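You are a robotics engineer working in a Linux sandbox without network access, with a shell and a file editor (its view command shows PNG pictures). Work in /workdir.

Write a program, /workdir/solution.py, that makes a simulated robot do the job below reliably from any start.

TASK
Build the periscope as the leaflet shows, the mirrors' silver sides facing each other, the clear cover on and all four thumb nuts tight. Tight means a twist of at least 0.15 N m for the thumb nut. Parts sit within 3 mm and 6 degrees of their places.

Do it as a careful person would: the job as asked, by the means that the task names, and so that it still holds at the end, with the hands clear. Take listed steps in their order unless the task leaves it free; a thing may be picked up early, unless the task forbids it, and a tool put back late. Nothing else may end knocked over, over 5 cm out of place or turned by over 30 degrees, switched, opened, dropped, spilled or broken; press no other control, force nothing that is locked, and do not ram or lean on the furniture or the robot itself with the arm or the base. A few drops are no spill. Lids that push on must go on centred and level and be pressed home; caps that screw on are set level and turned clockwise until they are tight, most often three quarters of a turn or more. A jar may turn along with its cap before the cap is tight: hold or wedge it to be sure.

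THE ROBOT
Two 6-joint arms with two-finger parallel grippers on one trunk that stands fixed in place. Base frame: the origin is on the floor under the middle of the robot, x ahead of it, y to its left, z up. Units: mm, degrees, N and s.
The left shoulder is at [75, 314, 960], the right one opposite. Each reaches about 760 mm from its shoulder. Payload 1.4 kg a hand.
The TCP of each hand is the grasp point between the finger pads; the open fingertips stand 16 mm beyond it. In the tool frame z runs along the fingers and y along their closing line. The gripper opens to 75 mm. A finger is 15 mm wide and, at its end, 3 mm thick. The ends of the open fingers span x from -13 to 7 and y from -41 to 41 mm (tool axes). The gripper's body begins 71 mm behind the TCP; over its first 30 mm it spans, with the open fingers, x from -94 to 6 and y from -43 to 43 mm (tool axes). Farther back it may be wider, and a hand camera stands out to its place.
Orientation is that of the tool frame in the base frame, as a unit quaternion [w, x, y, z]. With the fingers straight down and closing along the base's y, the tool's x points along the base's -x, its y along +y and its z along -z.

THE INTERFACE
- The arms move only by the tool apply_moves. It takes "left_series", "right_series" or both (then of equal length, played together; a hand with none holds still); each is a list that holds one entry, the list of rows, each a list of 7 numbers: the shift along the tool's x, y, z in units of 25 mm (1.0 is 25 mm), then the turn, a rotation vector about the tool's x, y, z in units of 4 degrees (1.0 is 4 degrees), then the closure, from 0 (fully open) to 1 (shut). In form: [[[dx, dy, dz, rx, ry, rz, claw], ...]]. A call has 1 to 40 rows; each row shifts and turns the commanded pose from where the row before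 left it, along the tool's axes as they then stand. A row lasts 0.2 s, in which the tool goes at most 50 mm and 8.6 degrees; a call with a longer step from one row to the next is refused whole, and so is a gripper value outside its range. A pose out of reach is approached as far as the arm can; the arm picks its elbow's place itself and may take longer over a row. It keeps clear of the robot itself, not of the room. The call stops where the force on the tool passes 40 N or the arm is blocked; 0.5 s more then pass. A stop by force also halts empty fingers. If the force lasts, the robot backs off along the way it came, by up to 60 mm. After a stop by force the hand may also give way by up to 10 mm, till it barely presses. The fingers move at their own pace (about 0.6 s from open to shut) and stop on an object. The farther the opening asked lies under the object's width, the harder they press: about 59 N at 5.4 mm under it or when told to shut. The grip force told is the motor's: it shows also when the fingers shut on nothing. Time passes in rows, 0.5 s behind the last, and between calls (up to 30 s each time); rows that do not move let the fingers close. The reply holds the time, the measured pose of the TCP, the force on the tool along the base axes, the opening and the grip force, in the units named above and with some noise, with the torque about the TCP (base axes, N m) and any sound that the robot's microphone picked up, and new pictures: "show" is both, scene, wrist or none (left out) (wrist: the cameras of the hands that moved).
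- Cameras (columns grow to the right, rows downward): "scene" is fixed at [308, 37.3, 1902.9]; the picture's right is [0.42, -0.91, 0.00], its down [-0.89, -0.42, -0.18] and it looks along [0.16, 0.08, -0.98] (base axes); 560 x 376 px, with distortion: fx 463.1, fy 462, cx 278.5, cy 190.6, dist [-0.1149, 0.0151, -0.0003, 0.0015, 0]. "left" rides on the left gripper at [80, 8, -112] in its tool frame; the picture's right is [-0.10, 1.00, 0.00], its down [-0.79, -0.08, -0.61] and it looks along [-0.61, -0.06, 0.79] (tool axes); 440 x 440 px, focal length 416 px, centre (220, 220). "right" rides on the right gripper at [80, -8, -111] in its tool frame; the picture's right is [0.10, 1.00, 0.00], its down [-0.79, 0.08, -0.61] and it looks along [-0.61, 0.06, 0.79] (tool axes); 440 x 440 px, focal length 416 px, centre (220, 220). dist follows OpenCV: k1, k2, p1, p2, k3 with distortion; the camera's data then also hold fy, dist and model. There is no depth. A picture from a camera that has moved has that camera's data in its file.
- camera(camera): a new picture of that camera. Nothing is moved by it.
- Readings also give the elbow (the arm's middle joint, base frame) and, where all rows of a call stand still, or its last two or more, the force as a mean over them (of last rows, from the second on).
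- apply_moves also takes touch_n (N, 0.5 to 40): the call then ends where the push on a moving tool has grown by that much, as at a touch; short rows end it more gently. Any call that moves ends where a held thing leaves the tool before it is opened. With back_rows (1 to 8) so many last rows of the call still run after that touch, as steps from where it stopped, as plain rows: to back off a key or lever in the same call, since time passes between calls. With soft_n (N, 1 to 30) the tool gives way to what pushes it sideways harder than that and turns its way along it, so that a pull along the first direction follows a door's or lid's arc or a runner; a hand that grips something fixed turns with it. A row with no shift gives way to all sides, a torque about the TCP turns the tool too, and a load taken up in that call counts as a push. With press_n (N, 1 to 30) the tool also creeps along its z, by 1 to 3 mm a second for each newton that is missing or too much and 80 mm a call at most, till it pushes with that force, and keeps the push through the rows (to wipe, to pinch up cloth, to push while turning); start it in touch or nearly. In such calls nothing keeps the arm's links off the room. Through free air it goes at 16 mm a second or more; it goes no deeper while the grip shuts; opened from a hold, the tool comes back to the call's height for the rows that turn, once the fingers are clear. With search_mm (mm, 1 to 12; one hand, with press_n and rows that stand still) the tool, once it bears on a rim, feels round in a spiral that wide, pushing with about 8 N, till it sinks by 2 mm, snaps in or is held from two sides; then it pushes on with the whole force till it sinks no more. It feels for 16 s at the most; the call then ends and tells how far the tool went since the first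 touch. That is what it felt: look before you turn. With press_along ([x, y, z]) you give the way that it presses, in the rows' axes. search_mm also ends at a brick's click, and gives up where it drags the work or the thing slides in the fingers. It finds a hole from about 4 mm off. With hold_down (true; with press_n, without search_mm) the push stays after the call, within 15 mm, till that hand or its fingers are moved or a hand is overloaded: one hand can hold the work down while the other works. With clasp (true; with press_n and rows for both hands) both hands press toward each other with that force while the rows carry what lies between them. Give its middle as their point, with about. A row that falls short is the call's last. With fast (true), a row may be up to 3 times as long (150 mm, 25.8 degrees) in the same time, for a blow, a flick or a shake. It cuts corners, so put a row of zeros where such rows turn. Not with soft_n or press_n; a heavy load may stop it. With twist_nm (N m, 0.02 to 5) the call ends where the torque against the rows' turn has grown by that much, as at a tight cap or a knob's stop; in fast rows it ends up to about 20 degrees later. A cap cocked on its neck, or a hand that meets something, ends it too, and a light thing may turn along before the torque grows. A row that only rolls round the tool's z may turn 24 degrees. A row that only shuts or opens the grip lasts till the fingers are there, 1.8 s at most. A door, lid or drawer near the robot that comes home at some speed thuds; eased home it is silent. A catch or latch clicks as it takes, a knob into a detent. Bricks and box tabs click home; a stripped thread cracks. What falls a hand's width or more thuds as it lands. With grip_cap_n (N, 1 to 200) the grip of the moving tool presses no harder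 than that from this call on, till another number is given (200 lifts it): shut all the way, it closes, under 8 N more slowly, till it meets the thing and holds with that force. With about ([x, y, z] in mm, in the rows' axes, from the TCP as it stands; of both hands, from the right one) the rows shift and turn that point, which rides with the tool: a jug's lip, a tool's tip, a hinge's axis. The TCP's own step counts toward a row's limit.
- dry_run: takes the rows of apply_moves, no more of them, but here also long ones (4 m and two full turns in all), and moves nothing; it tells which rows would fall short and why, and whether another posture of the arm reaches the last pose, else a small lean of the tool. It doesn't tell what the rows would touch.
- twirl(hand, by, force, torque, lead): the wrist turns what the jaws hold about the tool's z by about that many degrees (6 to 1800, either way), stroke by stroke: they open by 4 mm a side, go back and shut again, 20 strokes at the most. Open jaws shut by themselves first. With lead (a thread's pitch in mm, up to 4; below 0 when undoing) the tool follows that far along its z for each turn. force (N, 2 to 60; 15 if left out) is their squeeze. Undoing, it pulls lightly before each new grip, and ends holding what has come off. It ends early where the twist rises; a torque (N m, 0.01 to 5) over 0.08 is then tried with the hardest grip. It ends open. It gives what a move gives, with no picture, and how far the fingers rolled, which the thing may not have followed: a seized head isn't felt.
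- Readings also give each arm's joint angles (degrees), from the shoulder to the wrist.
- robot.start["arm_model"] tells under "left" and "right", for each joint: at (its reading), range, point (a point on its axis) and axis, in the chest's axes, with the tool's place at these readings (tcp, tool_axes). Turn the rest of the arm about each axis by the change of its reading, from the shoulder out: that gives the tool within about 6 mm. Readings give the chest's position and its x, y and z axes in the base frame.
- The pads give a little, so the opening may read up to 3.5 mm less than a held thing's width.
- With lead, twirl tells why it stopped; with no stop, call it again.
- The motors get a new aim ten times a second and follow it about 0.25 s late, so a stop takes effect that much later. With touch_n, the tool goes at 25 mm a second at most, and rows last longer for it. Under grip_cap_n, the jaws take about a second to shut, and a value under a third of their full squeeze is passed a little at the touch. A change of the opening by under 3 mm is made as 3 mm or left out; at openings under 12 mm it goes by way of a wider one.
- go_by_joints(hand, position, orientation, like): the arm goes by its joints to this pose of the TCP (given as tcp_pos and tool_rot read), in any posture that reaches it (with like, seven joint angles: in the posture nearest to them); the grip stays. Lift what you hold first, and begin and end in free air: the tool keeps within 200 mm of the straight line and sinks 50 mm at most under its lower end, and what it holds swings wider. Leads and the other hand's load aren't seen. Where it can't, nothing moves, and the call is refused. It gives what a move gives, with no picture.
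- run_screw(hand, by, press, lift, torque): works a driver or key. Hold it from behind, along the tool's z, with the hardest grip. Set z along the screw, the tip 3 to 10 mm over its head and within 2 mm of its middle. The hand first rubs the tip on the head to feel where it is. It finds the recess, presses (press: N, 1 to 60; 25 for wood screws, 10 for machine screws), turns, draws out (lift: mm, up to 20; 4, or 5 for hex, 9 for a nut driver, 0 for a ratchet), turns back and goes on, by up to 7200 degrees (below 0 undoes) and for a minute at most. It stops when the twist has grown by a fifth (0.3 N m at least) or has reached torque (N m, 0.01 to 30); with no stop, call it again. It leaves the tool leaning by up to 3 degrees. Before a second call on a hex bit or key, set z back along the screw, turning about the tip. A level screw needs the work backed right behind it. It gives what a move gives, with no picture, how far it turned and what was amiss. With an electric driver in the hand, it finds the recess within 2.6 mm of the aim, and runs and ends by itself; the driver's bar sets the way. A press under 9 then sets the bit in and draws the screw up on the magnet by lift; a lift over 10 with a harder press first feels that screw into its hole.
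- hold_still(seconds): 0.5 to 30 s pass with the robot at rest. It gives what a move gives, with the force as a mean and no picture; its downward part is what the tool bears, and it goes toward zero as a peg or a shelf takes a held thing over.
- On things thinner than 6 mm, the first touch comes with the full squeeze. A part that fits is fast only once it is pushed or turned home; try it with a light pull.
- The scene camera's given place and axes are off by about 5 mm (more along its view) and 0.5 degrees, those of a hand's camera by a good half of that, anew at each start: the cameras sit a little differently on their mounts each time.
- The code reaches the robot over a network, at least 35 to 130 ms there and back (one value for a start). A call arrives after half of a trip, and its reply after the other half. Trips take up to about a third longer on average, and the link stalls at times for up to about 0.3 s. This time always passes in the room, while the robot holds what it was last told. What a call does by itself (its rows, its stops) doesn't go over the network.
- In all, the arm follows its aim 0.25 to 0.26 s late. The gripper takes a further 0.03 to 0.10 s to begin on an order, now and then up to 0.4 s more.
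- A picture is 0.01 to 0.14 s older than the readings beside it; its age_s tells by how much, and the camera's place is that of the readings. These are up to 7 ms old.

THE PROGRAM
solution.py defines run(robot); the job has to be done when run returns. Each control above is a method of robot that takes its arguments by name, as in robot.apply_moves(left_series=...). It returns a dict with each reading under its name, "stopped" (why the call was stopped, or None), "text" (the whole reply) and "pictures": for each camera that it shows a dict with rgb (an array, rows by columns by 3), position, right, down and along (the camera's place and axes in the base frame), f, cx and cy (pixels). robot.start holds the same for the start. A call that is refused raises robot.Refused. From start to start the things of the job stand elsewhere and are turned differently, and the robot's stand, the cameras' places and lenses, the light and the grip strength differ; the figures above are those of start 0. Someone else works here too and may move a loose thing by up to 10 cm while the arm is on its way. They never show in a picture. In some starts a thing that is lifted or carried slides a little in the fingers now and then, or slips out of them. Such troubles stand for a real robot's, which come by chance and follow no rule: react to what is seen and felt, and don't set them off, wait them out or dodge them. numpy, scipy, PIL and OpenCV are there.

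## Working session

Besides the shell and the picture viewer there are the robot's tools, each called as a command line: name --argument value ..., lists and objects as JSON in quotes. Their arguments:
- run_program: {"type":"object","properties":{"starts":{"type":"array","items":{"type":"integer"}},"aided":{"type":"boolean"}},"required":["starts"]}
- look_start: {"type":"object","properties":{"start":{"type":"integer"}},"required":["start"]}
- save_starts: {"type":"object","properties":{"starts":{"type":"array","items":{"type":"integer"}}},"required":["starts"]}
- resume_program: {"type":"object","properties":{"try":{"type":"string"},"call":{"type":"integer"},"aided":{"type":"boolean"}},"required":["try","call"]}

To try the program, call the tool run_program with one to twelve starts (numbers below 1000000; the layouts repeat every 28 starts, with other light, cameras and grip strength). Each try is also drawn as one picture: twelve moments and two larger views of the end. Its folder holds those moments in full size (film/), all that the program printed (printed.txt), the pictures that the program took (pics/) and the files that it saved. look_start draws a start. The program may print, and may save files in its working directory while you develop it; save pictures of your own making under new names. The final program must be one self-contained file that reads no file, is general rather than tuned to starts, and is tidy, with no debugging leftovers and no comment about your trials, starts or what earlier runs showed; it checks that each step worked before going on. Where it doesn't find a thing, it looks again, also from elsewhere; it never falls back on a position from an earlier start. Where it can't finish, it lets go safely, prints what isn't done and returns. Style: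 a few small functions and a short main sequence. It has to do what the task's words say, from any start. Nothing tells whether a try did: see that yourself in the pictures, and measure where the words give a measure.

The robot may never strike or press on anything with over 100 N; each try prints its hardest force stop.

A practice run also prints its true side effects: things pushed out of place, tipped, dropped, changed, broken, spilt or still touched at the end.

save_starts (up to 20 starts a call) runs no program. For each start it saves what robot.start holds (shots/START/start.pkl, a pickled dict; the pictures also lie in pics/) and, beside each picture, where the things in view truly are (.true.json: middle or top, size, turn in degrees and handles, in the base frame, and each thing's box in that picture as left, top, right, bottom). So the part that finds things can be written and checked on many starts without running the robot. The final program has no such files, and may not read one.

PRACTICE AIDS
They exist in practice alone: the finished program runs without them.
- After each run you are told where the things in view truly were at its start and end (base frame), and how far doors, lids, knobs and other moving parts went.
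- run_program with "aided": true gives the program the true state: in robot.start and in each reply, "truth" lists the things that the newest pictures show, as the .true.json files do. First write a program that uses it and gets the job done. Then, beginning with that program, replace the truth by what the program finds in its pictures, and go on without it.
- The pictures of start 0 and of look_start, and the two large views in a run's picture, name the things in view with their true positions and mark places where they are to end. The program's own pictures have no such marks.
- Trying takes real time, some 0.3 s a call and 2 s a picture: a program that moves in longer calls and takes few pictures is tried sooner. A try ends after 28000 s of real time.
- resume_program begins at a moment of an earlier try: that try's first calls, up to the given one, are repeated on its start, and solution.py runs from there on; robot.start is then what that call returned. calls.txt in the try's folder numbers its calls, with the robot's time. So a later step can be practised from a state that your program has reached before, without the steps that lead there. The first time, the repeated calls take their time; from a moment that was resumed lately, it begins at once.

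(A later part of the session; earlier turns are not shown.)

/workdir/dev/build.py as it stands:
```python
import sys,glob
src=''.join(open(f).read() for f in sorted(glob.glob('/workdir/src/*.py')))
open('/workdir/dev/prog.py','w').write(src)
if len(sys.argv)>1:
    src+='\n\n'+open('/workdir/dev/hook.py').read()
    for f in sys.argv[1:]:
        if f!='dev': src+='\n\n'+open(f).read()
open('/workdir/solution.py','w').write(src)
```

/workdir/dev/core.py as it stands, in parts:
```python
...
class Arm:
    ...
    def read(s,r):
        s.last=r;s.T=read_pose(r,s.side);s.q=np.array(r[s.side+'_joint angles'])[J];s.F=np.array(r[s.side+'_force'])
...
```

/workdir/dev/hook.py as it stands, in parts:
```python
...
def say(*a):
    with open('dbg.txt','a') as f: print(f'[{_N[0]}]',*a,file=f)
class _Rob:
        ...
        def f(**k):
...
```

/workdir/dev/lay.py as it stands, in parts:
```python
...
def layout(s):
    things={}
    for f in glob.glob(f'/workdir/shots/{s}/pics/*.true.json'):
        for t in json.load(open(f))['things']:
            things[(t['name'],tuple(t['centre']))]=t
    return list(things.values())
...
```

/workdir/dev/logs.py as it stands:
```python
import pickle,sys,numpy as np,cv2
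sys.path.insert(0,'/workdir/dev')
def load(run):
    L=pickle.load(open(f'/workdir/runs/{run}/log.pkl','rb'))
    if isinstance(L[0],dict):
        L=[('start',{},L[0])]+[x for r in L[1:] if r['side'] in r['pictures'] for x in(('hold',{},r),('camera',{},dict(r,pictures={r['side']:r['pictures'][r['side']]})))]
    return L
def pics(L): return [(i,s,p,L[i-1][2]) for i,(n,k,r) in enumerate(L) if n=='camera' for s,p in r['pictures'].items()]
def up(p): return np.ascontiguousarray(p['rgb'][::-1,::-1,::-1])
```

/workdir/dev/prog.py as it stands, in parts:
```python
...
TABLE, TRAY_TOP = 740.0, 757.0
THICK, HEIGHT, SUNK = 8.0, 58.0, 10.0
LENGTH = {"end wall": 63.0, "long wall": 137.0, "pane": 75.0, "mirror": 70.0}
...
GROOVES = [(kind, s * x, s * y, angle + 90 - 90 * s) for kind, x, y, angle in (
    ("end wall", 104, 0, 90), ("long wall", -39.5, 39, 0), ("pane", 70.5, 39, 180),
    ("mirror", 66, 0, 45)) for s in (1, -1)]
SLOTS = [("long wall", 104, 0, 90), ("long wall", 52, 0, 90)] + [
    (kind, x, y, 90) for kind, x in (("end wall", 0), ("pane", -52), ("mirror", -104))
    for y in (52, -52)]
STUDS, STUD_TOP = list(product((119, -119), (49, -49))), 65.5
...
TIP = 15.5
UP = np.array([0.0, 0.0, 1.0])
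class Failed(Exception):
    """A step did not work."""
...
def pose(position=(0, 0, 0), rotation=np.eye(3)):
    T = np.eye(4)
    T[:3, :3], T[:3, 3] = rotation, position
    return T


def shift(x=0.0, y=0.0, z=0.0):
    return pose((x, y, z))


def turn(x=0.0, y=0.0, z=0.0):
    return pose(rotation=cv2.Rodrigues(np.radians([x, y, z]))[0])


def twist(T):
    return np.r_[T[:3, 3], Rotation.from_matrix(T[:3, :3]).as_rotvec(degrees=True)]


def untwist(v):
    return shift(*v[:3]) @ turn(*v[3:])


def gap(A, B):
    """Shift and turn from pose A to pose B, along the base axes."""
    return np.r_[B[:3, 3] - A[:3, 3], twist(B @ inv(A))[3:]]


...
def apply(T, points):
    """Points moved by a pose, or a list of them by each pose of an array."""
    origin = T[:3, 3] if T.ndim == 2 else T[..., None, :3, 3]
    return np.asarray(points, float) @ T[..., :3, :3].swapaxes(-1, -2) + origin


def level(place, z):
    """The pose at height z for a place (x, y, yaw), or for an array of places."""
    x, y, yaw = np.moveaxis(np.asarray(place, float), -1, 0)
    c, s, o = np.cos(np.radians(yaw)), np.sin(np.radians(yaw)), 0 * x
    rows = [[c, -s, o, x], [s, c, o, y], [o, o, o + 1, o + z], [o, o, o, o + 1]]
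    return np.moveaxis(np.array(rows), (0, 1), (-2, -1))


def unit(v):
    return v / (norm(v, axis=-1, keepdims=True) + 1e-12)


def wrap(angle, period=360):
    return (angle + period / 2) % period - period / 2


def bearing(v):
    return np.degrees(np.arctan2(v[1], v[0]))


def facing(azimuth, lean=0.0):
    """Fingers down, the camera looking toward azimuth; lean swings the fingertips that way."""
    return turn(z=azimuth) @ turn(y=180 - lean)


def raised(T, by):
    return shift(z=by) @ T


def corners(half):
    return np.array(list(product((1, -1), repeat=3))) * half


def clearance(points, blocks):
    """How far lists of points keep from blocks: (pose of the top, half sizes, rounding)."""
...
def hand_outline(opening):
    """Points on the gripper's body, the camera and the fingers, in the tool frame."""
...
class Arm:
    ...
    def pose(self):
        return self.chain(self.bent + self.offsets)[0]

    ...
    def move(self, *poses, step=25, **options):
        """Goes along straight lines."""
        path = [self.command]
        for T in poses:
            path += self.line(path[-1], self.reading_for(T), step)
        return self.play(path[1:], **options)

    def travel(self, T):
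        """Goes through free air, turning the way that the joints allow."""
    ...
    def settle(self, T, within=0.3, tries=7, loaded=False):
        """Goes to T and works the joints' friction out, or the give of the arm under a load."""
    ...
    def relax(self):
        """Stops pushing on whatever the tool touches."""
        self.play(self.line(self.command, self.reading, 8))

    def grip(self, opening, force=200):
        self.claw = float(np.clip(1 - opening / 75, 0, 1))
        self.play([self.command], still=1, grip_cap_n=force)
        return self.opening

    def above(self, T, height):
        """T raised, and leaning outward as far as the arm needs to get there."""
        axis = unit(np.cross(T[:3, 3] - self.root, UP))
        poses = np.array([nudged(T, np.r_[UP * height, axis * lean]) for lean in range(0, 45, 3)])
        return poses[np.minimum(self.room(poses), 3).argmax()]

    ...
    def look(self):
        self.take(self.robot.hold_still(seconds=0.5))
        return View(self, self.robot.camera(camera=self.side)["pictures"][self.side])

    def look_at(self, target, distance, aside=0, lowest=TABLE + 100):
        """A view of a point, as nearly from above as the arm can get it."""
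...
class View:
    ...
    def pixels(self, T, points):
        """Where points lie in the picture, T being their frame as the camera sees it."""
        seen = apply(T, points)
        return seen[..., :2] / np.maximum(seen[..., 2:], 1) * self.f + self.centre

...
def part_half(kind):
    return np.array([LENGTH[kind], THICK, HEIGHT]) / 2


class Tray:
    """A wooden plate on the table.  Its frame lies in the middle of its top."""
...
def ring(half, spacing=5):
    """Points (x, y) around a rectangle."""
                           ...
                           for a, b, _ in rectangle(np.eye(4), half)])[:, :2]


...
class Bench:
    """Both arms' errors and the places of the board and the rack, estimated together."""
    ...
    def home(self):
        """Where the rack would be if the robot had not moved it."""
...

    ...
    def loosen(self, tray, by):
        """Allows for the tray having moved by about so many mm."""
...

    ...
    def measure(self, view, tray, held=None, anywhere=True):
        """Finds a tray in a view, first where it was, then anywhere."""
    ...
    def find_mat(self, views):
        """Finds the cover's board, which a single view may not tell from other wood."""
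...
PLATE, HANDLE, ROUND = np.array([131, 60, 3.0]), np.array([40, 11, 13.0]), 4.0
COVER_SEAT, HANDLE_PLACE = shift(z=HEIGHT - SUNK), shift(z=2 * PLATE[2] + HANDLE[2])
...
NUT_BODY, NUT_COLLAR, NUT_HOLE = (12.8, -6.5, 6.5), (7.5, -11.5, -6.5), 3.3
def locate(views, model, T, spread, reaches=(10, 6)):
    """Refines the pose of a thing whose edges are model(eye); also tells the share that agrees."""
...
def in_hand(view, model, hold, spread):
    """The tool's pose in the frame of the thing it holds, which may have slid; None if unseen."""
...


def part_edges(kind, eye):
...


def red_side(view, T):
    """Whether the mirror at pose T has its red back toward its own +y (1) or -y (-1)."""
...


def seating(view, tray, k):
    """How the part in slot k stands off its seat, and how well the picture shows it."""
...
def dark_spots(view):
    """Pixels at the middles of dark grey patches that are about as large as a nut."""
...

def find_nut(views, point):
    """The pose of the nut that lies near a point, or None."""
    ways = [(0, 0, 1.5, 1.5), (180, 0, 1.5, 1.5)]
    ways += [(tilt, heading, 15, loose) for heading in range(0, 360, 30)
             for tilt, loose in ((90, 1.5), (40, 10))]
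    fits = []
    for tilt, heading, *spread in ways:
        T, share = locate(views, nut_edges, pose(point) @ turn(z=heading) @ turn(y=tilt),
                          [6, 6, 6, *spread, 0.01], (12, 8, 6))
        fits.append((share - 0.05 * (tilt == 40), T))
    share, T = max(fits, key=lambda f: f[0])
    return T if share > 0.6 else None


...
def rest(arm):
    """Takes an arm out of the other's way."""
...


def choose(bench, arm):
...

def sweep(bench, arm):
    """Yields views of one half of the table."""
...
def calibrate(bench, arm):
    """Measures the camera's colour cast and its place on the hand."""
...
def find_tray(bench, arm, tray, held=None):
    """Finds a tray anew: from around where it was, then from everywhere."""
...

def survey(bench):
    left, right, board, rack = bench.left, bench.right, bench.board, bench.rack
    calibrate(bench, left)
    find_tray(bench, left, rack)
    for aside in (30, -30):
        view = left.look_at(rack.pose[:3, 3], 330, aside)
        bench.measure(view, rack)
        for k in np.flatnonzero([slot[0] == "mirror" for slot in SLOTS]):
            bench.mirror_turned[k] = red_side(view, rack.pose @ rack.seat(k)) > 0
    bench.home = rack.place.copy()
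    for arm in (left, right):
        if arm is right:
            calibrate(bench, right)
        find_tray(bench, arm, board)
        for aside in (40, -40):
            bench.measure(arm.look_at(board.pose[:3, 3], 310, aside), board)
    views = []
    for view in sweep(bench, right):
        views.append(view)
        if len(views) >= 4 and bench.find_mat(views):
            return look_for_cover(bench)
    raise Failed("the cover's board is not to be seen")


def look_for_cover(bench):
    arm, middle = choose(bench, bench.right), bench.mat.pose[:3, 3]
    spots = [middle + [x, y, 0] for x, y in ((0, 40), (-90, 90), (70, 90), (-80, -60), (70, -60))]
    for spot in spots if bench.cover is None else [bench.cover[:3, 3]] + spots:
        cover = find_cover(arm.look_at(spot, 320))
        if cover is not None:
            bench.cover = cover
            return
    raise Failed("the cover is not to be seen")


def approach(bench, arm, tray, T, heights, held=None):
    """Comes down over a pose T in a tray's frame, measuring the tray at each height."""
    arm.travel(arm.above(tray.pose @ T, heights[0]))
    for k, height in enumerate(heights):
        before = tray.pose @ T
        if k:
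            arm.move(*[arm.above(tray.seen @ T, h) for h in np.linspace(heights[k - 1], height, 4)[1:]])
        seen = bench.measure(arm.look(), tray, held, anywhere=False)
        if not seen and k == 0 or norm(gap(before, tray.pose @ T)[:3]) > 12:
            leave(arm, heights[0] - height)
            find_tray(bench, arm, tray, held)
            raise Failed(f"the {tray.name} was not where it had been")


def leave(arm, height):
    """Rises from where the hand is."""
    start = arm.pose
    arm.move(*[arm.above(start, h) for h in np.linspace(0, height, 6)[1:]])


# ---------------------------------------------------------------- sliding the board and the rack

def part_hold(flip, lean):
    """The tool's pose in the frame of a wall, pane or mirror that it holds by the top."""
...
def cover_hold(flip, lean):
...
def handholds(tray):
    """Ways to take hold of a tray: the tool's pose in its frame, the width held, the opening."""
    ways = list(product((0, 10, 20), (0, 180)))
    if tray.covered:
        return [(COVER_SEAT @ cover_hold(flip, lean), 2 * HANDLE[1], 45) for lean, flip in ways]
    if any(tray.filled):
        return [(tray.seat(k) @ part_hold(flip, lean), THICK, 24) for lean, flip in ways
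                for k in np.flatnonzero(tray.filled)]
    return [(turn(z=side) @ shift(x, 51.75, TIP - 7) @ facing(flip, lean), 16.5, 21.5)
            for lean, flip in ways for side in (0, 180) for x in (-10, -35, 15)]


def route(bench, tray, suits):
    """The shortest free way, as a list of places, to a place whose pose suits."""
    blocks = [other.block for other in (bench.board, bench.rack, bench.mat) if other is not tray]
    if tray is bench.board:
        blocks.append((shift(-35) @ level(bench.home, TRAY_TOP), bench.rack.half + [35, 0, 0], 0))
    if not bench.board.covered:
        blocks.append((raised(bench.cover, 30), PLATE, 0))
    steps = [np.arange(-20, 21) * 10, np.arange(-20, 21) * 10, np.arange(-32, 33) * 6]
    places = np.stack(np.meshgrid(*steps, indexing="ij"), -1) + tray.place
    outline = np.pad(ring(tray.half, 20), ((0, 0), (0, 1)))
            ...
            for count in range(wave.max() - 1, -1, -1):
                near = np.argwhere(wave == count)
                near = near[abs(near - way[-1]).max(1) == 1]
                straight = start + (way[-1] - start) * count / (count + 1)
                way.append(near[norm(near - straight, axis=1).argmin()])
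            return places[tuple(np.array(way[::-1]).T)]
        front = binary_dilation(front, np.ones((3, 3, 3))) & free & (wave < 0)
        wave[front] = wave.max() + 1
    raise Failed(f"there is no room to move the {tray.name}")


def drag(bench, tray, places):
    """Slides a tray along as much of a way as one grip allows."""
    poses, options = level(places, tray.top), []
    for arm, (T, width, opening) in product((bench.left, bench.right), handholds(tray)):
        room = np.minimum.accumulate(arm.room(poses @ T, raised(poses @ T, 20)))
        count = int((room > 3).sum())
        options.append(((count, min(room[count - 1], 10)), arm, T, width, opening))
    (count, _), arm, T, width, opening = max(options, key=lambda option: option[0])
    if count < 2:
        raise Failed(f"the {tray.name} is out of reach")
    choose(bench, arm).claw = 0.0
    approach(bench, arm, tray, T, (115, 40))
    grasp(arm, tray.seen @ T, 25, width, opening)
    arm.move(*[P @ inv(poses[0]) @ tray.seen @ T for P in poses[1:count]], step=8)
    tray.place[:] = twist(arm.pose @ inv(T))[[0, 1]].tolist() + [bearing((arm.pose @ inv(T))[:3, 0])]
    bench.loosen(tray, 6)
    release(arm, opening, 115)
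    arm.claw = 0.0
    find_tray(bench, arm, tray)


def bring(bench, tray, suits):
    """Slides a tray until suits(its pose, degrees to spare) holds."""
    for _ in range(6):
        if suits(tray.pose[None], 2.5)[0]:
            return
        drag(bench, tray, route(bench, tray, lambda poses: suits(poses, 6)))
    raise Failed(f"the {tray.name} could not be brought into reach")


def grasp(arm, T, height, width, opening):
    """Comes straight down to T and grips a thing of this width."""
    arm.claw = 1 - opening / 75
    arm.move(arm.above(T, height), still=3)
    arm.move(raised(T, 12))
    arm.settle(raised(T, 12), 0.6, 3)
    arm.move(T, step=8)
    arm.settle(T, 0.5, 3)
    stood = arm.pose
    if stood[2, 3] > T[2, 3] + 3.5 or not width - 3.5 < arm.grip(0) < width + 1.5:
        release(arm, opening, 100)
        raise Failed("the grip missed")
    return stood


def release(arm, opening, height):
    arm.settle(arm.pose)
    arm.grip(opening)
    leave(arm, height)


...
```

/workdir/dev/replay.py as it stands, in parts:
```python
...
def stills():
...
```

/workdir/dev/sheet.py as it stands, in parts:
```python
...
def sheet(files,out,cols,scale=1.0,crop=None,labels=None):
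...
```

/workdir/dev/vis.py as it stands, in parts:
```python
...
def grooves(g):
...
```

```bash
cd /workdir && python - <<'E'
s=open('src/d_move.py').read()
old=s[s.index("def survey("):s.index("def look_for_cover(")]
new='''def survey(bench):
    left, right, board, rack = bench.left, bench.right, bench.board, bench.rack
    calibrate(bench, left)
    find_tray(bench, left, rack)
    for aside in (30, -30):
        view = left.look_at(rack.pose[:3, 3], 330, aside)
        if bench.measure(view, rack):
            for k in np.flatnonzero([slot[0] == "mirror" for slot in SLOTS]):
                bench.mirror_turned[k] = red_side(view, rack.pose @ rack.seat(k)) > 0
    if not bench.mirror_turned:
        raise Failed("the mirrors are not to be seen")
    for arm in (left, right):
        if arm is right:
            calibrate(bench, right)
        find_tray(bench, arm, board)
        for aside in (40, -40):
            bench.measure(arm.look_at(board.pose[:3, 3], 310, aside), board)
    look_for_mat(bench)
    look_for_cover(bench)


def look_for_mat(bench):
    views = []
    for view in sweep(bench, bench.right):
        views.append(view)
        if len(views) >= 4 and bench.find_mat(views):
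            return
    raise Failed("the cover's board is not to be seen")


'''
s=s.replace(old,new)
old=s[s.index("def approach("):s.index("def leave(")]
new='''def approach(bench, arm, tray, T, heights, held=None):
    """Comes down over a pose T in a tray's frame, measuring the tray at each height."""
    for _ in range(3):
        if arm.room(tray.pose @ T) < 0:
            break
        arm.travel(arm.above(tray.pose @ T, heights[0]))
        for k, height in enumerate(heights):
            before = tray.pose @ T
            if k:
                way = np.linspace(heights[k - 1], height, 4)[1:]
                arm.move(*[arm.above(tray.seen @ T, h) for h in way])
            view = arm.look()
            if not bench.measure(view, tray, held, anywhere=False) or norm(
                    gap(before, tray.pose @ T)[:3]) > 12:
                leave(arm, max(heights[0], 100) - height)
                find_tray(bench, arm, tray, held)
                break
        else:
            return view
    raise Failed(f"the {tray.name} is not where the arm can work on it")


'''
s=s.replace(old,new)
s=s.replace('''    raise Failed(f"there is no room to move the {tray.name}")
''','''    return None
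''').replace('''to a place whose pose suits."""''','''to a place whose pose suits; or None."""''')
old=s[s.index("    choose(bench, arm).claw = 0.0\n    approach(bench, arm, tray, T, (115, 40))"):]
new='''    choose(bench, arm).claw = 0.0
    approach(bench, arm, tray, T, (115, 40))
    start = tray.place.copy()
    if norm(start - places[0]) > 15:
        return leave(arm, 75)
    grasp(arm, tray.seen @ T, width, opening)
    way = [P @ inv(poses[0]) @ tray.seen @ T for P in poses[1:count]]
    arm.move(*way, step=8)
    arm.settle(way[-1], 1.0, 5, loaded=True)
    end = arm.pose @ inv(T)
    tray.place[:] = *end[:2, 3], start[2] + wrap(bearing(end[:, 0]) - start[2])
    bench.loosen(tray, 6)
    release(arm, opening, 115)
    arm.claw = 0.0
    find_tray(bench, arm, tray)
    if tray is bench.rack:
        bench.pulled += tray.place - start


def bring(bench, tray, *wishes):
    """Slides a tray until wish(its pose, degrees to spare) holds, for the first wish it can meet."""
    for wish in wishes:
        for _ in range(6):
            if wish(tray.pose[None], 2.5)[0]:
                return
            way = route(bench, tray, lambda poses: wish(poses, 6))
            if way is None:
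                break
            drag(bench, tray, way)
    raise Failed(f"the {tray.name} could not be brought into reach")


def grasp(arm, T, width, opening):
    """Comes in along the fingers to T and grips a thing of this width; returns where it stood."""
    arm.claw = 1 - opening / 75
    arm.move(T @ shift(z=-27), still=3)
    arm.settle(T @ shift(z=-12), 0.6, 3)
    if norm(gap(T @ shift(z=-12), arm.pose)[:3]) < 4:
        arm.settle(T, 0.5, 3)
    stood = arm.pose
    if norm(gap(T, stood)[:3]) > 3.5 or not width - 3.5 < arm.grip(0) < width + 1.5:
        release(arm, opening, 100)
        raise Failed("the grip missed")
    return stood


def release(arm, opening, height):
    arm.relax()
    arm.grip(opening)
    leave(arm, height)
'''
s=s.replace(old,new)
s=s.replace("(tray.seat(k) @ part_hold(flip, lean), THICK, 24)","(tray.seat(k) @ part_hold(flip, lean), THICK, 30)")
open('src/d_move.py','w').write(s)
E
cat > src/e_parts.py <<'E'


# ---------------------------------------------------------------- walls, panes and mirrors

def part_ways(bench, groove):
    """Ways to fill a groove: the slot, and the tool's poses in the rack's and the board's frame."""
    kind, rack = GROOVES[groove][0], bench.rack
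    ways = []
    for lean, slot, flip, half_turn in product((0, 10, 20), np.flatnonzero(rack.filled), (0, 180),
                                               (False, True)):
        if SLOTS[slot][0] == kind and bench.mirror_turned.get(slot, half_turn) == half_turn:
            ways.append((slot, rack.seat(slot) @ part_hold(flip, lean),
                         bench.board.seat(groove) @ part_hold(flip + 180 * half_turn, lean)))
    return ways


def slot_room(arm, rack_poses, T):
    return arm.room(rack_poses @ T, raised(rack_poses @ T, 20))


def groove_room(arm, board_poses, T):
    return arm.room(*[raised(board_poses @ T @ turn(y=pitch), height)
                      for pitch, height in product((5, -5), (0, 55))])


def can_fill(bench, grooves, poses, spare):
    """At which of these poses of the board the left arm can fill some grooves."""
    good = np.ones(len(poses), bool)
    for groove in grooves:
        ways = part_ways(bench, groove)
        near = [way for way in ways if slot_room(bench.left, bench.rack.pose, way[1]) > 4]
        good &= np.max([groove_room(bench.left, poses, T) for _, _, T in near or ways], 0) > spare
    return good


def near_home(bench, poses, within):
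    """At which of these poses the rack is near where it was found, and turned as it was."""
    return (norm(poses[:, :2, 3] - bench.home[:2], axis=1) < within) & (
        abs(wrap(bearing(poses[:, :2, 0].T) - bench.home[2])) < 5 + within / 20)


def plan_part(bench, groove):
    """Brings the board and the rack into reach, and chooses a way to fill a groove."""
    arm, rack, board = bench.left, bench.rack, bench.board
    empty = np.flatnonzero(np.logical_not(board.filled))
    bring(bench, board,
          lambda *at: can_fill(bench, empty, *at) & can_cover(bench, *at),
          lambda *at: can_fill(bench, empty, *at), lambda *at: can_fill(bench, [groove], *at))
    ways = [way for way in part_ways(bench, groove) if groove_room(arm, board.pose, way[2]) > 2]
    bring(bench, rack, lambda poses, spare: near_home(bench, poses, 130 - 5 * spare) & (
        np.max([slot_room(arm, poses, T) for _, T, _ in ways], 0) > spare))
    return max(ways, key=lambda way: min(
        slot_room(arm, rack.pose, way[1]), groove_room(arm, board.pose, way[2]), 6))


def draw_out(bench, tray, k, T):
    """Takes the part out of slot k; returns how the grip differs from T."""
    arm = choose(bench, bench.left)
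    arm.claw = 0.4
    approach(bench, arm, tray, T, (100, 35))
    stood = grasp(arm, tray.seen @ T, THICK, 30)
    leave(arm, 100)
    tray.filled[k] = False
    bench.loosen(tray, 1.5)
    return untwist(twist(inv(tray.seen @ T) @ stood) * [1, 0, 1, 0, 1, 0])


def insert(bench, tray, k, T):
    """Sets the held part into slot k, where the tool will have pose T: one corner goes in first,
    slides to the slot's end, and the rest is lowered after it."""
    arm, kind, seat = bench.left, tray.slots[k][0], tray.seat(k)
    toward = -seat[:3, 3] if kind == "pane" else T[:3, 0]
    lead = np.sign(toward @ seat[:3, 0] + 1e-6)
    corner = seat @ shift(lead * LENGTH[kind] / 2, 0, -HEIGHT / 2)

    def tool(inset, aside, height, pitch):
        return corner @ shift(-lead * inset, aside, height) @ turn(y=lead * pitch) @ inv(corner) @ T

    def go(*points):
        """Returns how high the corner then is above the slot's floor."""
        arm.move(*[tray.seen @ tool(*point) for point in points], step=2.5)
        return gap(tray.seen @ corner, arm.pose @ inv(T) @ corner)[2]

    held = inv(T) @ seat, part_half(kind) + 2
    view = approach(bench, arm, tray, tool(6, 0, 0, 5), (100, 65, 18), held)
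    hold = in_hand(view, lambda eye: part_edges(kind, eye), inv(seat) @ T, [3, .2, 3, .2, 4, .2])
    say('in hand', kind, None if hold is None else twist(inv(T) @ seat @ hold))
    arm.settle(tray.seen @ tool(6, 0, 13, 5))
    bench.loosen(tray, 3)
    for aside in (0, 7, -7, 14, -14):
        h = go((6, aside, 7.5, 5), (6, aside, 5, 5))
        say('  corner', aside, twist(inv(tray.seen @ corner) @ arm.pose @ inv(T) @ corner), arm.force)
        if h < SUNK - 1.5:
            go((6, 0, 5, 5), (-6, 0, 5, 5), (-6, 0, 4.5, 0), (0, 0, 2, 0), (0, 0, -3.5, 0))
            break
    if gap(tray.seen @ T, arm.pose)[2] > 3.5:
        arm.relax()
        leave(arm, 85)
        return False
    release(arm, 20, 95)
    tray.filled[k] = True
    return True


def stands_well(bench, groove, view):
    off, share = seating(view, bench.board, groove)
    say('seating', groove, off, share)
    return share > 0.5 and abs(off[2]) < 2.5 and norm(off[3:]) < 4


def set_part(bench, groove):
    """Fills a groove from the rack, or sets the part that is in it anew."""
    arm, board = bench.left, bench.board
    if board.filled[groove]:
        holds = [board.seat(groove) @ part_hold(*way) for way in product((0, 180), (0, 10, 20))]
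        bring(bench, board, lambda poses, spare: np.max(
            [groove_room(arm, poses, T) for T in holds], 0) > spare)
        pick = put = max(holds, key=lambda T: min(groove_room(arm, board.pose, T), 6))
        tray, slot = board, groove
    else:
        tray, (slot, pick, put) = bench.rack, plan_part(bench, groove)
    miss = draw_out(bench, tray, slot, pick)
    try:
        if not any(insert(bench, board, groove, put @ miss) for _ in range(3)):
            raise Failed(f"the {GROOVES[groove][0]} does not go into its groove")
    except Failed:
        if arm.opening > THICK / 2:
            any(insert(bench, tray, slot, pick @ miss) for _ in range(3))
        raise
    arm.grip(75)
    view = arm.look()
    if not (bench.measure(view, board) and stands_well(bench, groove, view)):
        raise Failed(f"the {GROOVES[groove][0]} does not stand well")


def put_rack_back(bench):
    bring(bench, bench.rack, lambda poses, spare: near_home(bench, poses, 45 - 6 * spare))


# ---------------------------------------------------------------- the cover

def cover_ways(bench):
    """Ways to carry the cover: the tool's poses in the cover's and in the board's frame."""
    ways = [(cover_hold(flip, lean), COVER_SEAT @ cover_hold(other, lean))
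            for lean, flip, other in product((0, 10, 20, 30), (0, 180), (0, 180))]
    return [way for way in ways if bench.right.room(raised(bench.cover @ way[0], 15)) > 3] or ways


def can_cover(bench, poses, spare):
    """At which of these poses of the board the right arm can put the cover on."""
    return np.max([bench.right.room(raised(poses @ T, 25)) for _, T in cover_ways(bench)], 0) > spare


def lift_cover(bench, pick):
    """Takes the cover by its handle; returns how the grip differs from the one asked."""
    arm = choose(bench, bench.right)
    arm.travel(arm.above(bench.cover @ pick, 110))
    for height in (80, 30):
        arm.move(arm.above(bench.cover @ pick, height))
        cover, share = locate([arm.look()], cover_edges, bench.cover, [3, 3, 2, 1, 1, 1.5])
        if share < 0.5:
            leave(arm, 110 - height)
            raise Failed("the cover was not where it had been")
        bench.cover = cover
    stood = grasp(arm, cover @ pick, 2 * HANDLE[1], 50)
    arm.move(raised(stood, 15))
    leave(arm, 115)
    return untwist(twist(inv(cover @ pick) @ stood) * [1, 0, 1, 0, 1, 0])


def thread_on(bench, T, depth):
    """Lowers the held thing over the studs' tips until the tool has pose T, depth below them."""
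    arm, goal = bench.right, bench.board.seen @ T
    arm.settle(raised(goal, depth + 3))
    bench.loosen(bench.board, 3)
    for radius in (0, 4, 8, 12):
        ring_way = [shift(*turn(z=angle)[:2, 0] * radius, depth - 4) @ goal
                    for angle in range(0, 361, 45)]
        arm.move(*ring_way[:1 + 8 * radius], raised(goal, depth - 7), step=3)
        say('  thread', radius, gap(goal, arm.pose), arm.force)
        if gap(goal, arm.pose)[2] < depth - 3:
            arm.move(raised(goal, -3), step=3)
            break
    if gap(goal, arm.pose)[2] < 2.5:
        return True
    arm.relax()
    leave(arm, depth + 40)
    return False


def fit_cover(bench):
    arm, board = bench.right, bench.board
    look_for_cover(bench)
    bring(bench, board, lambda *at: can_cover(bench, *at))
    pick, put = max(cover_ways(bench),
                    key=lambda way: min(arm.room(raised(board.pose @ way[1], 25)), 6))
    put = put @ lift_cover(bench, pick)
    for _ in range(3):
        held = inv(put) @ COVER_SEAT @ HANDLE_PLACE, HANDLE + 2
        view = approach(bench, arm, board, put, (60, 26), held)
        hold = in_hand(view, cover_edges, inv(COVER_SEAT) @ put, [2, .3, 2, .5, 2, .5])
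        say('in hand cover', None if hold is None else twist(inv(put) @ COVER_SEAT @ hold))
        if thread_on(bench, put, STUD_TOP - COVER_SEAT[2, 3]):
            break
    else:
        raise Failed("the cover does not go over the studs")
    release(arm, 50, 80)
    board.covered = True
    arm.grip(75)
    view = arm.look()
    bench.measure(view, board)
    cover, share = locate([view], cover_edges, board.seen @ COVER_SEAT, [2, 2, 4, 2, 2, 1])
    say('cover seat', twist(inv(board.seen @ COVER_SEAT) @ cover), share)
E
cat > src/f_nuts.py <<'E'


# ---------------------------------------------------------------- finding the loose nuts

def off_tray(tray, point):
    """How far a point lies outside a tray's outline; below zero inside."""
    return (abs(apply(inv(tray.pose), point)[:2]) - tray.half[:2]).max()


def spots_in(bench, view):
    """Points where a view may show loose nuts, and their pixels."""
    spots = []
    for pixel in dark_spots(view):
        on_mat = off_tray(bench.mat, view.ground(pixel, TABLE + 16)) < 0
        point = view.ground(pixel, (bench.mat.top if on_mat else TABLE) + 10)
        if norm(point - bench.right.root) < 760 and min(
                off_tray(tray, point) for tray in (bench.board, bench.rack)) > 0:
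            spots.append((point, pixel))
    return spots


def look_for_nuts(bench, everywhere):
    """Lists the spots that may be nuts: sure ones first, of these the ones on the cover's board."""
    arm, mat = choose(bench, bench.right), bench.mat
    arm.claw = 0.0
    views = [arm.look_at(mat.pose[:3, 3] + [x, y, 0], 340, aside) for x, y, aside in (
        (0, 0, 0), (150, -40, 0), (150, -150, 20), (0, -130, -20), (-80, -150, -30))]
    if sum(bench.measure(view, mat, anywhere=False) for view in views) < 2:
        if not bench.find_mat(views):
            look_for_mat(bench)
    if everywhere:
        views += sweep(bench, arm)
    points = [point for view in views for point, _ in spots_in(bench, view)]
    groups = []
    while points:
        near = max(([p for p in points if norm(p - q) < 22] for q in points), key=len)
        points = [p for p in points if not any(p is q for q in near)]
        groups.append((np.median(near, axis=0), len(near)))
    groups.sort(key=lambda group: (group[1] < 2, off_tray(mat, group[0]) > 0, group[0][0]))
    bench.spots = [point for point, count in groups if count > 1 or everywhere]
    say('spots', [(p.round(), n) for p, n in groups])


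def examine(bench, point):
    """The pose of the nut near a point, or None; also the other spots that are seen near it."""
    arm = choose(bench, bench.right)
    arm.claw, views = 0.0, []
    for distance, aside in ((230, 40), (185, 0)):
        views.append(arm.look_at(point, distance, aside, TABLE + 62))
        bench.measure(views[-1], bench.mat, anywhere=False)
        spots = sorted(spots_in(bench, views[-1]), key=lambda spot: norm(spot[0] - point))
        if not spots or norm(spots[0][0] - point) > 35:
            return None, []
        point, pixel = spots[0]
    beyond = off_tray(bench.mat, point)
    grounds = [bench.mat.top] * int(beyond < 12) + [TABLE] * int(beyond > -12)
    return find_nut(views, pixel, grounds), [other for other, _ in spots[1:]]


def next_nut(bench):
    for everywhere in (None, False, True):
        if everywhere is not None:
            look_for_nuts(bench, everywhere)
        while bench.spots:
            nut, others = examine(bench, bench.spots.pop(0))
            if nut is not None:
                return nut, others
    raise Failed("no loose nut is to be seen")


# ---------------------------------------------------------------- picking a nut up

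NUT_OPENING, LEANS = 40, np.arange(-38, 45, 2)


def obstacles(bench, others):
    """The periscope and the other nuts, as blocks."""
    blocks = [(raised(bench.board.pose, 80), bench.board.half, 5)]
    return blocks + [(raised(pose(point), 14), np.zeros(2), 16) for point in others + bench.spots]


def steps_left(tilt):
    """About how many more grips a nut needs that is let go at this tilt."""
    return np.interp(tilt, [0, 20, 21, 67, 68, 90, 108, 109, 159, 160, 180],
                     [1, 1.5, 9, 9, 2.5, 2, 2.5, 9, 9, 3.5, 3])


def nut_grips(nut):
    """Grips by the rim or the faces: the nut's frame, the tool's pose, the width, and the share
    of the nut's side that the pads cover."""
    rim = [(nut @ turn(z=angle), 1, 0.0, 2 * NUT_BODY[0]) for angle in range(0, 360, 10)]
    faces = [(nut, 2, -2.5, NUT_BODY[2] - NUT_COLLAR[1])]
    touched = {1: np.outer(np.linspace(-6, 6, 9), UP), 2: np.pad(ring(np.array([4, 4]), 4), ((0, 0), (0, 1)))}
    ways = np.array([turn(y=-lean) @ shift(x, 0, depth - TIP)
                     for lean, x, depth in product(range(-40, 55, 4), (-2, 1, 4), (1, 3.5, 6))])
    for (frame, axis, middle, width), sign in [*product(rim, [1]), *product(faces, (1, -1))]:
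        closing = sign * frame[:3, axis]
        if abs(closing[2]) < 0.45:
            down = unit(closing * closing[2] - UP)
            tools = pose(apply(frame, UP * middle), np.c_[np.cross(closing, down), closing, down]) @ ways
            x, _, z = np.moveaxis(apply(inv(tools) @ frame, touched[axis]), -1, 0)
            shares = ((z < TIP - 1) & (x < 4.8) & (x > 0.89 * (z - TIP) - 4.3)).mean(1)
            yield from ((frame, T, width, share) for T, share in zip(tools, shares) if share > 0.4)


def choose_grip(bench, nut, others):
    """The grip that takes a nut safely and furthest toward standing flat side up.

    Returns the nut's frame, the tool's pose in it, the width, and the lean at which to set it down:
    None if it is fit for a stud as it is."""
    frames, tools, widths, shares = map(np.array, zip(*nut_grips(nut)))
    known = max(apply(bench.mat.pose, corners(bench.mat.half))[:, 0].max() + 10, nut[0, 3] + 30)
    blocks = obstacles(bench, others) + [
        bench.mat.block, (shift(z=TABLE), np.full(2, 2000), 0),
        (shift(known + 500, 0, TABLE + 90), np.array([500, 2000]), 0)]
    room = bench.right.room(tools, raised(tools, 10))
    clear = np.full(len(tools), -9.0)
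    clear[room > 0] = clearance(apply(tools[room > 0], hand_outline(NUT_OPENING)), blocks)
    holds = inv(frames) @ tools
    ups = holds[:, 2, :3] @ np.array([facing(0, lean)[2, :3] for lean in LEANS]).T
    steps = steps_left(np.degrees(np.arccos(np.clip(ups, -1, 1))))
    ready = (nut[2, 2] > 0.999) & (abs(tools[:, 2, 1]) < 0.05) & (tools[:, 2, 0] < 0.1)
    cost = np.where(ready, abs(tools[:, 2, 0]), steps.min(1))
    merit = (np.minimum(room, 4) + 5 * np.minimum(room - 1, 0) + np.minimum(clear, 3)
             + 4 * np.minimum(clear - 1.5, 0) + 4 * shares - 3 * abs(tools[:, 2, 1]) - 3 * cost)
    k = merit.argmax()
    say('grip', 'tilt %.0f' % np.degrees(np.arccos(min(nut[2, 2], 1))), nut[:3, 3], 'az %.0f lean %.0f side %.0f' % (bearing(-tools[k, :, 0]), -np.degrees(np.arcsin(tools[k, 2, 0])), np.degrees(np.arcsin(tools[k, 2, 1]))), 'room %.1f clear %.1f share %.2f cost %.2f w %.0f' % (room[k], clear[k], shares[k], cost[k], widths[k]), None if ready[k] else LEANS[steps[k].argmin()])
    if room[k] < 0 or clear[k] < -3:
        raise Failed("a nut lies where the hand cannot take it")
    return frames[k], holds[k], widths[k], None if ready[k] else LEANS[steps[k].argmin()]


def take_nut(bench, nut, hold, width):
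    """Lifts a nut; returns the tool's pose in its frame."""
    arm = bench.right
    arm.travel(arm.above(nut @ hold @ shift(z=-30), 25))
    arm.move(nut @ hold @ shift(z=-30))
    view = arm.look()
    bench.measure(view, bench.mat, anywhere=False)
    seen, share = locate([view], nut_edges, nut, [3, 3, 3, 2, 2, 0.01], (14, 9, 6))
    say('nut again', gap(nut, seen), share)
    if share < 0.5:
        leave(arm, 60)
        raise Failed("the nut was not where it had been")
    nut = pose(view.ground(view.pixels(inv(view.camera), seen[:3, 3]), (nut + seen)[2, 3] / 2), nut[:3, :3])
    stood = grasp(arm, nut @ hold, width, NUT_OPENING)
    arm.move(arm.above(stood, 15), step=8)
    leave(arm, 60)
    return hold @ untwist(twist(inv(nut @ hold) @ stood) * [1, 0, 1, 0, 1, 0])


def work_place(bench, others):
    """An upright pose on the cover's board where the hand has room to lean both ways."""
    places = np.array([pose(apply(bench.mat.pose, [x, y, 0])) @ turn(z=azimuth) for x, y, azimuth
                       in product(range(-90, 91, 30), range(-60, 61, 30), range(-120, 121, 15))])
    tools = [raised(places, 12) @ facing(0, lean) @ shift(z=4 - TIP) for lean in (LEANS[0], 0, LEANS[-1])]
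    blocks = obstacles(bench, others)
    clear = np.min([clearance(apply(T, hand_outline(NUT_OPENING)), blocks) for T in tools], axis=0)
    room = bench.right.room(*tools, *[raised(T, 40) for T in tools])
    merit = np.minimum(np.minimum(room, clear / 2), 8) - places[:, 0, 3] / 200
    k = merit.argmax()
    say('work place', places[k, :3, 3], bearing(places[k, :, 0]), room[k], clear[k])
    return places[k]


def set_down(bench, hold, lean, others):
    """Sets the held nut on the cover's board with the hand at some lean; returns where."""
    arm, place = bench.right, work_place(bench, others)
    tool = place @ facing(0, lean)
    nut = tool @ inv(hold)
    point = place[:3, 3] + UP * rest_height(np.degrees(np.arccos(np.clip(nut[2, 2], -1, 1))))
    tool = shift(*(point - nut[:3, 3])) @ tool
    arm.travel(arm.above(tool, 60))
    arm.settle(raised(tool, 5), 0.8, 2)
    arm.move(raised(tool, -1), step=3)
    say('set down', gap(tool, arm.pose), arm.force)
    arm.grip(NUT_OPENING)
    arm.move(tool @ shift(z=-25), arm.above(tool @ shift(z=-25), 40))
    return point


def fetch_nut(bench):
    """Takes a nut, turning it flat side up first; returns the tool's pose in its frame."""
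    nut, others = next_nut(bench)
    for _ in range(7):
        frame, hold, width, lean = choose_grip(bench, nut, others)
        hold = take_nut(bench, frame, hold, width)
        if lean is None:
            return hold
        nut, others = examine(bench, set_down(bench, hold, lean, others))
        if nut is None:
            break
    raise Failed("the nut could not be turned flat side up")


# ---------------------------------------------------------------- screwing the nuts on

STROKE, NUT_LOOSE, NUT_HOME = 70, 71.0, 65.5


def over_stud(arm, board_poses, stud, swing):
    """The hand's pose for turning a nut, swung from the arm's own direction."""
    point = apply(board_poses @ shift(*stud), [UP * (NUT_HOME + 12)])[..., 0, :]
    azimuth = bearing(np.moveaxis(point - arm.root, -1, 0)) + swing
    return level(np.stack([point[..., 0], point[..., 1], azimuth], -1), point[..., 2]) @ facing(0)


def stud_room(arm, board_poses, stud):
    return arm.room(*[raised(over_stud(arm, board_poses, stud, swing), 12)
                      for swing in (-STROKE, 0, STROKE)])


def reach_stud(bench, studs):
    """One of these studs that the right hand can work on; the board is moved if there is none."""
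    def rooms(poses):
        return np.sort([stud_room(bench.right, poses, stud) for stud in studs], axis=0)

    if rooms(bench.board.pose)[-1] < 2.5:
        bring(bench, bench.board, lambda poses, spare: rooms(poses)[-2:][0] > spare,
              lambda poses, spare: rooms(poses)[-1] > spare)
    return max(studs, key=lambda stud: stud_room(bench.right, bench.board.pose, stud))


def start_nut(bench, stud):
    """Fetches a nut and sets it on a stud."""
    arm, board = bench.right, bench.board
    hold = fetch_nut(bench)
    for _ in range(3):
        seats = np.array([shift(*stud, NUT_LOOSE) @ turn(z=angle) for angle in range(0, 360, 15)])
        tools = board.pose @ seats @ hold
        clear = clearance(apply(tools, hand_outline(NUT_OPENING)), [
            (board.pose @ COVER_SEAT @ raised(HANDLE_PLACE, HANDLE[2]), HANDLE, 0)])
        seat = seats[np.minimum(arm.room(tools, raised(tools, 15)), clear).argmax()]
        view = approach(bench, arm, board, seat @ hold, (60, 14), (inv(hold), np.full(3, 14)))
        seen = in_hand(view, nut_edges, hold, [2, 0.3, 2, 0.2, 3, 0.01])
        say('in hand nut', None if seen is None else twist(inv(hold) @ seen))
        hold = hold if seen is None else seen
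        if thread_on(bench, seat @ hold, STUD_TOP - NUT_COLLAR[1] - NUT_LOOSE):
            release(arm, NUT_OPENING, 40)
            board.nuts[stud] = False
            return
    raise Failed("the nut does not go onto its stud")


def nut_height(bench, view, stud):
    """How high the nut on a stud stands above the board, or None if there is none."""
    seat = bench.board.seen @ shift(*stud, (NUT_LOOSE + NUT_HOME) / 2)
    nut, share = locate([view], nut_edges, seat, [0.4, 0.4, 4, 1, 1, 0.01], (14, 9, 6))
    say('nut height', (inv(bench.board.seen) @ nut)[:3, 3], share)
    return (inv(bench.board.seen) @ nut)[2, 3] if share > 0.5 else None


def stroke(bench, stud):
    """Turns a nut clockwise once and goes back; tells whether it held against the twist."""
    arm = bench.right
    way = [over_stud(arm, bench.board.seen, stud, swing) for swing in np.linspace(STROKE, -STROKE, 22)]
    arm.settle(way[0], 0.6, 2)
    if not 2 * NUT_BODY[0] - 3.5 < arm.grip(0, GRIP) < 2 * NUT_BODY[0] + 1.5:
        raise Failed("the grip missed the nut")
    held = arm.move(*way[1:], twist_nm=TWIST)["stopped"]
    reached = int(np.argmin([norm(gap(T, arm.pose)[3:]) for T in way]))
    say('stroke', reached, gap(way[reached], arm.pose), arm.opening, arm.reply['right_wrist_torque'], arm.force)
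    arm.grip(36)
    arm.command = arm.reading
    arm.move(*way[reached::-1])
    return bool(held)


GRIP, TWIST = 25, 0.25


def tighten(bench, stud):
    arm, board = choose(bench, bench.right), bench.board
    arm.claw = 1 - NUT_OPENING / 75
    view = approach(bench, arm, board, inv(board.pose) @ over_stud(arm, board.pose, stud, STROKE), (45, 15))
    holds = 0
    for count in range(1, 28):
        if view is not None:
            height = nut_height(bench, view, stud)
            if height is None:
                del board.nuts[stud]
                raise Failed("the nut is not on its stud")
            if holds >= 2 and height < NUT_HOME + 1.5:
                board.nuts[stud] = True
                return leave(arm, 60)
        holds = holds + 1 if stroke(bench, stud) else 0
        view = arm.look() if holds or count % 3 == 0 else None
        bench.loosen(board, 2)
        if view is not None and not bench.measure(view, board, anywhere=False):
            raise Failed("the board has moved")
    raise Failed("the nut does not get tight")


def fit_nut(bench):
    board = bench.board
    loose = [stud for stud, tight in board.nuts.items() if not tight]
    stud = reach_stud(bench, loose or [stud for stud in STUDS if stud not in board.nuts])
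    if not loose:
        start_nut(bench, stud)
    tighten(bench, stud)
E
cat > src/g_main.py <<'E'


# ---------------------------------------------------------------- the job

def clear_hands(bench):
    """Opens the hands and lifts them away from the work."""
    for arm in (bench.left, bench.right):
        arm.command = arm.reading
        if arm.pose[2, 3] < 900:
            arm.grip(min(arm.opening + 14, 75))
            leave(arm, 910 - arm.pose[2, 3])
        arm.grip(75)


def attempt(bench, step, *details):
    """Does a step, starting it anew a few times if need be; tells whether it worked."""
    for _ in range(5):
        try:
            step(bench, *details)
            return True
        except (Failed, bench.robot.Refused) as trouble:
            print(f"{step.__name__}: {trouble}")
            say('FAILED', step.__name__, details, trouble)
            clear_hands(bench)
    return False


def job():
    parts = [(f"the {GROOVES[k][0]} in groove {k + 1}", set_part, k) for k in range(len(GROOVES))]
    return [("finding the things", survey), *parts[:4], ("the rack in its place", put_rack_back),
            *parts[4:], ("the cover", fit_cover),
            *[(f"thumb nut {k + 1}", fit_nut) for k in range(len(STUDS))]]


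def run(robot):
    bench, steps = Bench(robot), job()
    while steps and attempt(bench, *steps[0][1:]):
        say('DONE', steps.pop(0)[0])
        keep(bench, steps)
    for arm in (bench.left, bench.right):
        rest(arm)
    print("Not done: " + "; ".join(step[0] for step in steps) if steps else "The periscope is built.")
E
python - <<'E'
s=open('/workdir/src/c_things.py').read()
old=s[s.index("def find_nut("):]
new='''def rest_height(tilt):
    """How high the middle of a nut's body is when it touches the ground at some tilt."""
    across, along = np.sin(np.radians(tilt)), np.cos(np.radians(tilt))
    return max(radius * across - z * along for radius, *ends in (NUT_BODY, NUT_COLLAR) for z in ends)


def find_nut(views, pixel, grounds):
    """The pose of the nut that a pixel of the last view shows on one of some grounds, or None."""
    ways = [(0, 0, [5, 5, 2, 0.01, 0.01]), (180, 0, [5, 5, 2, 0.01, 0.01])]
    ways += [(tilt, heading, spread) for heading in range(0, 360, 30)
             for tilt, spread in ((90, [2, 5, 5, 15, 0.01]), (40, [4, 5, 4, 15, 10]))]
    fits = []
    for ground, (tilt, heading, spread) in product(grounds, ways):
        point = views[-1].ground(pixel, ground + rest_height(tilt))
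        T, share = locate(views, nut_edges, pose(point) @ turn(z=heading) @ turn(y=tilt),
                          [*spread, 0.01], (12, 8, 6))
        fits.append((share - 0.05 * (tilt == 40), T))
    share, T = max(fits, key=lambda f: f[0])
    return T if share > 0.6 else None
'''
s=s.replace(old,new)
open('/workdir/src/c_things.py','w').write(s)
s=open('/workdir/dev/build.py').read()
s=s.replace("open('/workdir/dev/prog.py','w').write(src)","open('/workdir/dev/prog.py','w').write(src+'\\ndef say(*a): print(*a) if TALK else 0\\nTALK=1\\n')")
open('/workdir/dev/build.py','w').write(s)
E
python dev/build.py dev
cat > dev/n4.py <<'E'
from replay import *
import time
S=stills()
for s,V in S.items():
    Y=lay.layout(s);N=lay.get(Y,'nut');o=[];m=lay.get(Y,'cover board')[0]
    mat=Tray('m',np.r_[m['centre'][:2],m['yaw']+90.],(270,210,12));t0=time.time()
    for k,t in enumerate(N):
        W=V[10+2*k:12+2*k];p=np.array(t['centre'],float)
        sp=dark_spots(W[1])
        if not sp: o.append((t['tilt'],'nospot'));continue
        q=min(sp,key=lambda q:norm(W[1].ground(q,p[2])-p));be=off_tray(mat,p)
        T=find_nut(W,q,[752]*int(be<12)+[740]*int(be>-12)) if norm(W[1].ground(q,p[2])-p)<30 else None
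        o.append((t['tilt'],None if T is None else (int(np.degrees(np.arccos(min(1,T[2,2])))),int(bearing(T[:3,2])) if t['tilt']%180 else 0,float(round(T[2,3]-2.5*T[2,2]-p[2],1)))))
    print(s,o,'%.1f'%(time.time()-t0))
E
cd dev && python n4.py
```

```text
0 [(0, (0, 0, 2.2)), (180, (179, 0, 1.1)), (26, (25, -101, 2.9)), (0, (0, 0, 2.5))] 1.8
1 [(180, (179, 0, 0.4)), (90, (89, -89, 0.9)), (180, (179, 0, 0.6)), (90, None)] 1.8
4 [(0, (0, 0, 1.0)), (0, (0, 0, 0.5)), (0, (0, 0, 0.2)), (0, (0, 0, -1.1))] 2.6
8 [(53, (52, -174, 1.4)), (42, (41, -108, 0.9)), (0, (0, 0, 1.7)), (0, (0, 0, 1.2))] 2.3
9 [(90, (89, -152, 3.0)), (180, (179, 0, 3.1)), (180, None), (0, (0, 0, 1.8))] 1.4
10 [(0, (0, 0, 2.0)), (0, (0, 0, 1.0)), (0, (0, 0, 1.6)), (49, (48, 176, 3.1))] 2.7
16 [(0, (0, 0, 1.1)), (0, (0, 0, 0.7)), (90, (89, -174, 2.9)), (0, (0, 0, -0.0))] 1.7
18 [(90, (89, -176, 1.1)), (90, (89, -86, -0.0)), (0, (0, 0, 0.1)), (51, (49, -86, -0.1))] 2.7
19 [(0, (0, 0, -1.4)), (0, (0, 0, -0.7)), (90, (89, -87, -1.3)), (90, None)] 1.7
21 [(0, (0, 0, -0.3)), (0, None), (0, (0, 0, -0.7)), (0, (0, 0, -1.1))] 1.3
25 [(0, (0, 0, -2.0)), (0, (0, 0, -1.9)), (42, (42, -56, -0.8)), (90, (89, -39, -2.6))] 2.1
26 [(0, (0, 0, 1.3)), (0, (0, 0, -0.2)), (0, (0, 0, 0.7)), (90, None)] 2.0
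```

```bash
cd /workdir/dev && cat > /tmp/t.py <<'E'
import sys;sys.path.insert(0,'/workdir/dev')
from replay import *
from sheet import sheet
S=stills();ims=[]
for s in (1,19,26):
    t=lay.get(lay.layout(s),'nut')[3];p=np.array(t['centre'],float)
    for v in S[s][16:18]:
        im=np.uint8(v.rgb[:,:,::-1].clip(0,255)).copy()
        for q in dark_spots(v): cv2.circle(im,q,3,(0,0,255),-1)
        cv2.circle(im,v.pixels(inv(v.camera),p).astype(int),2,(0,255,0),-1)
        ims.append(im[::-1,::-1].copy())
sheet(ims[0::2]+ims[1::2],'/workdir/v/a.png',3,1)
E
python /tmp/t.py
```

```text
(no output)
```

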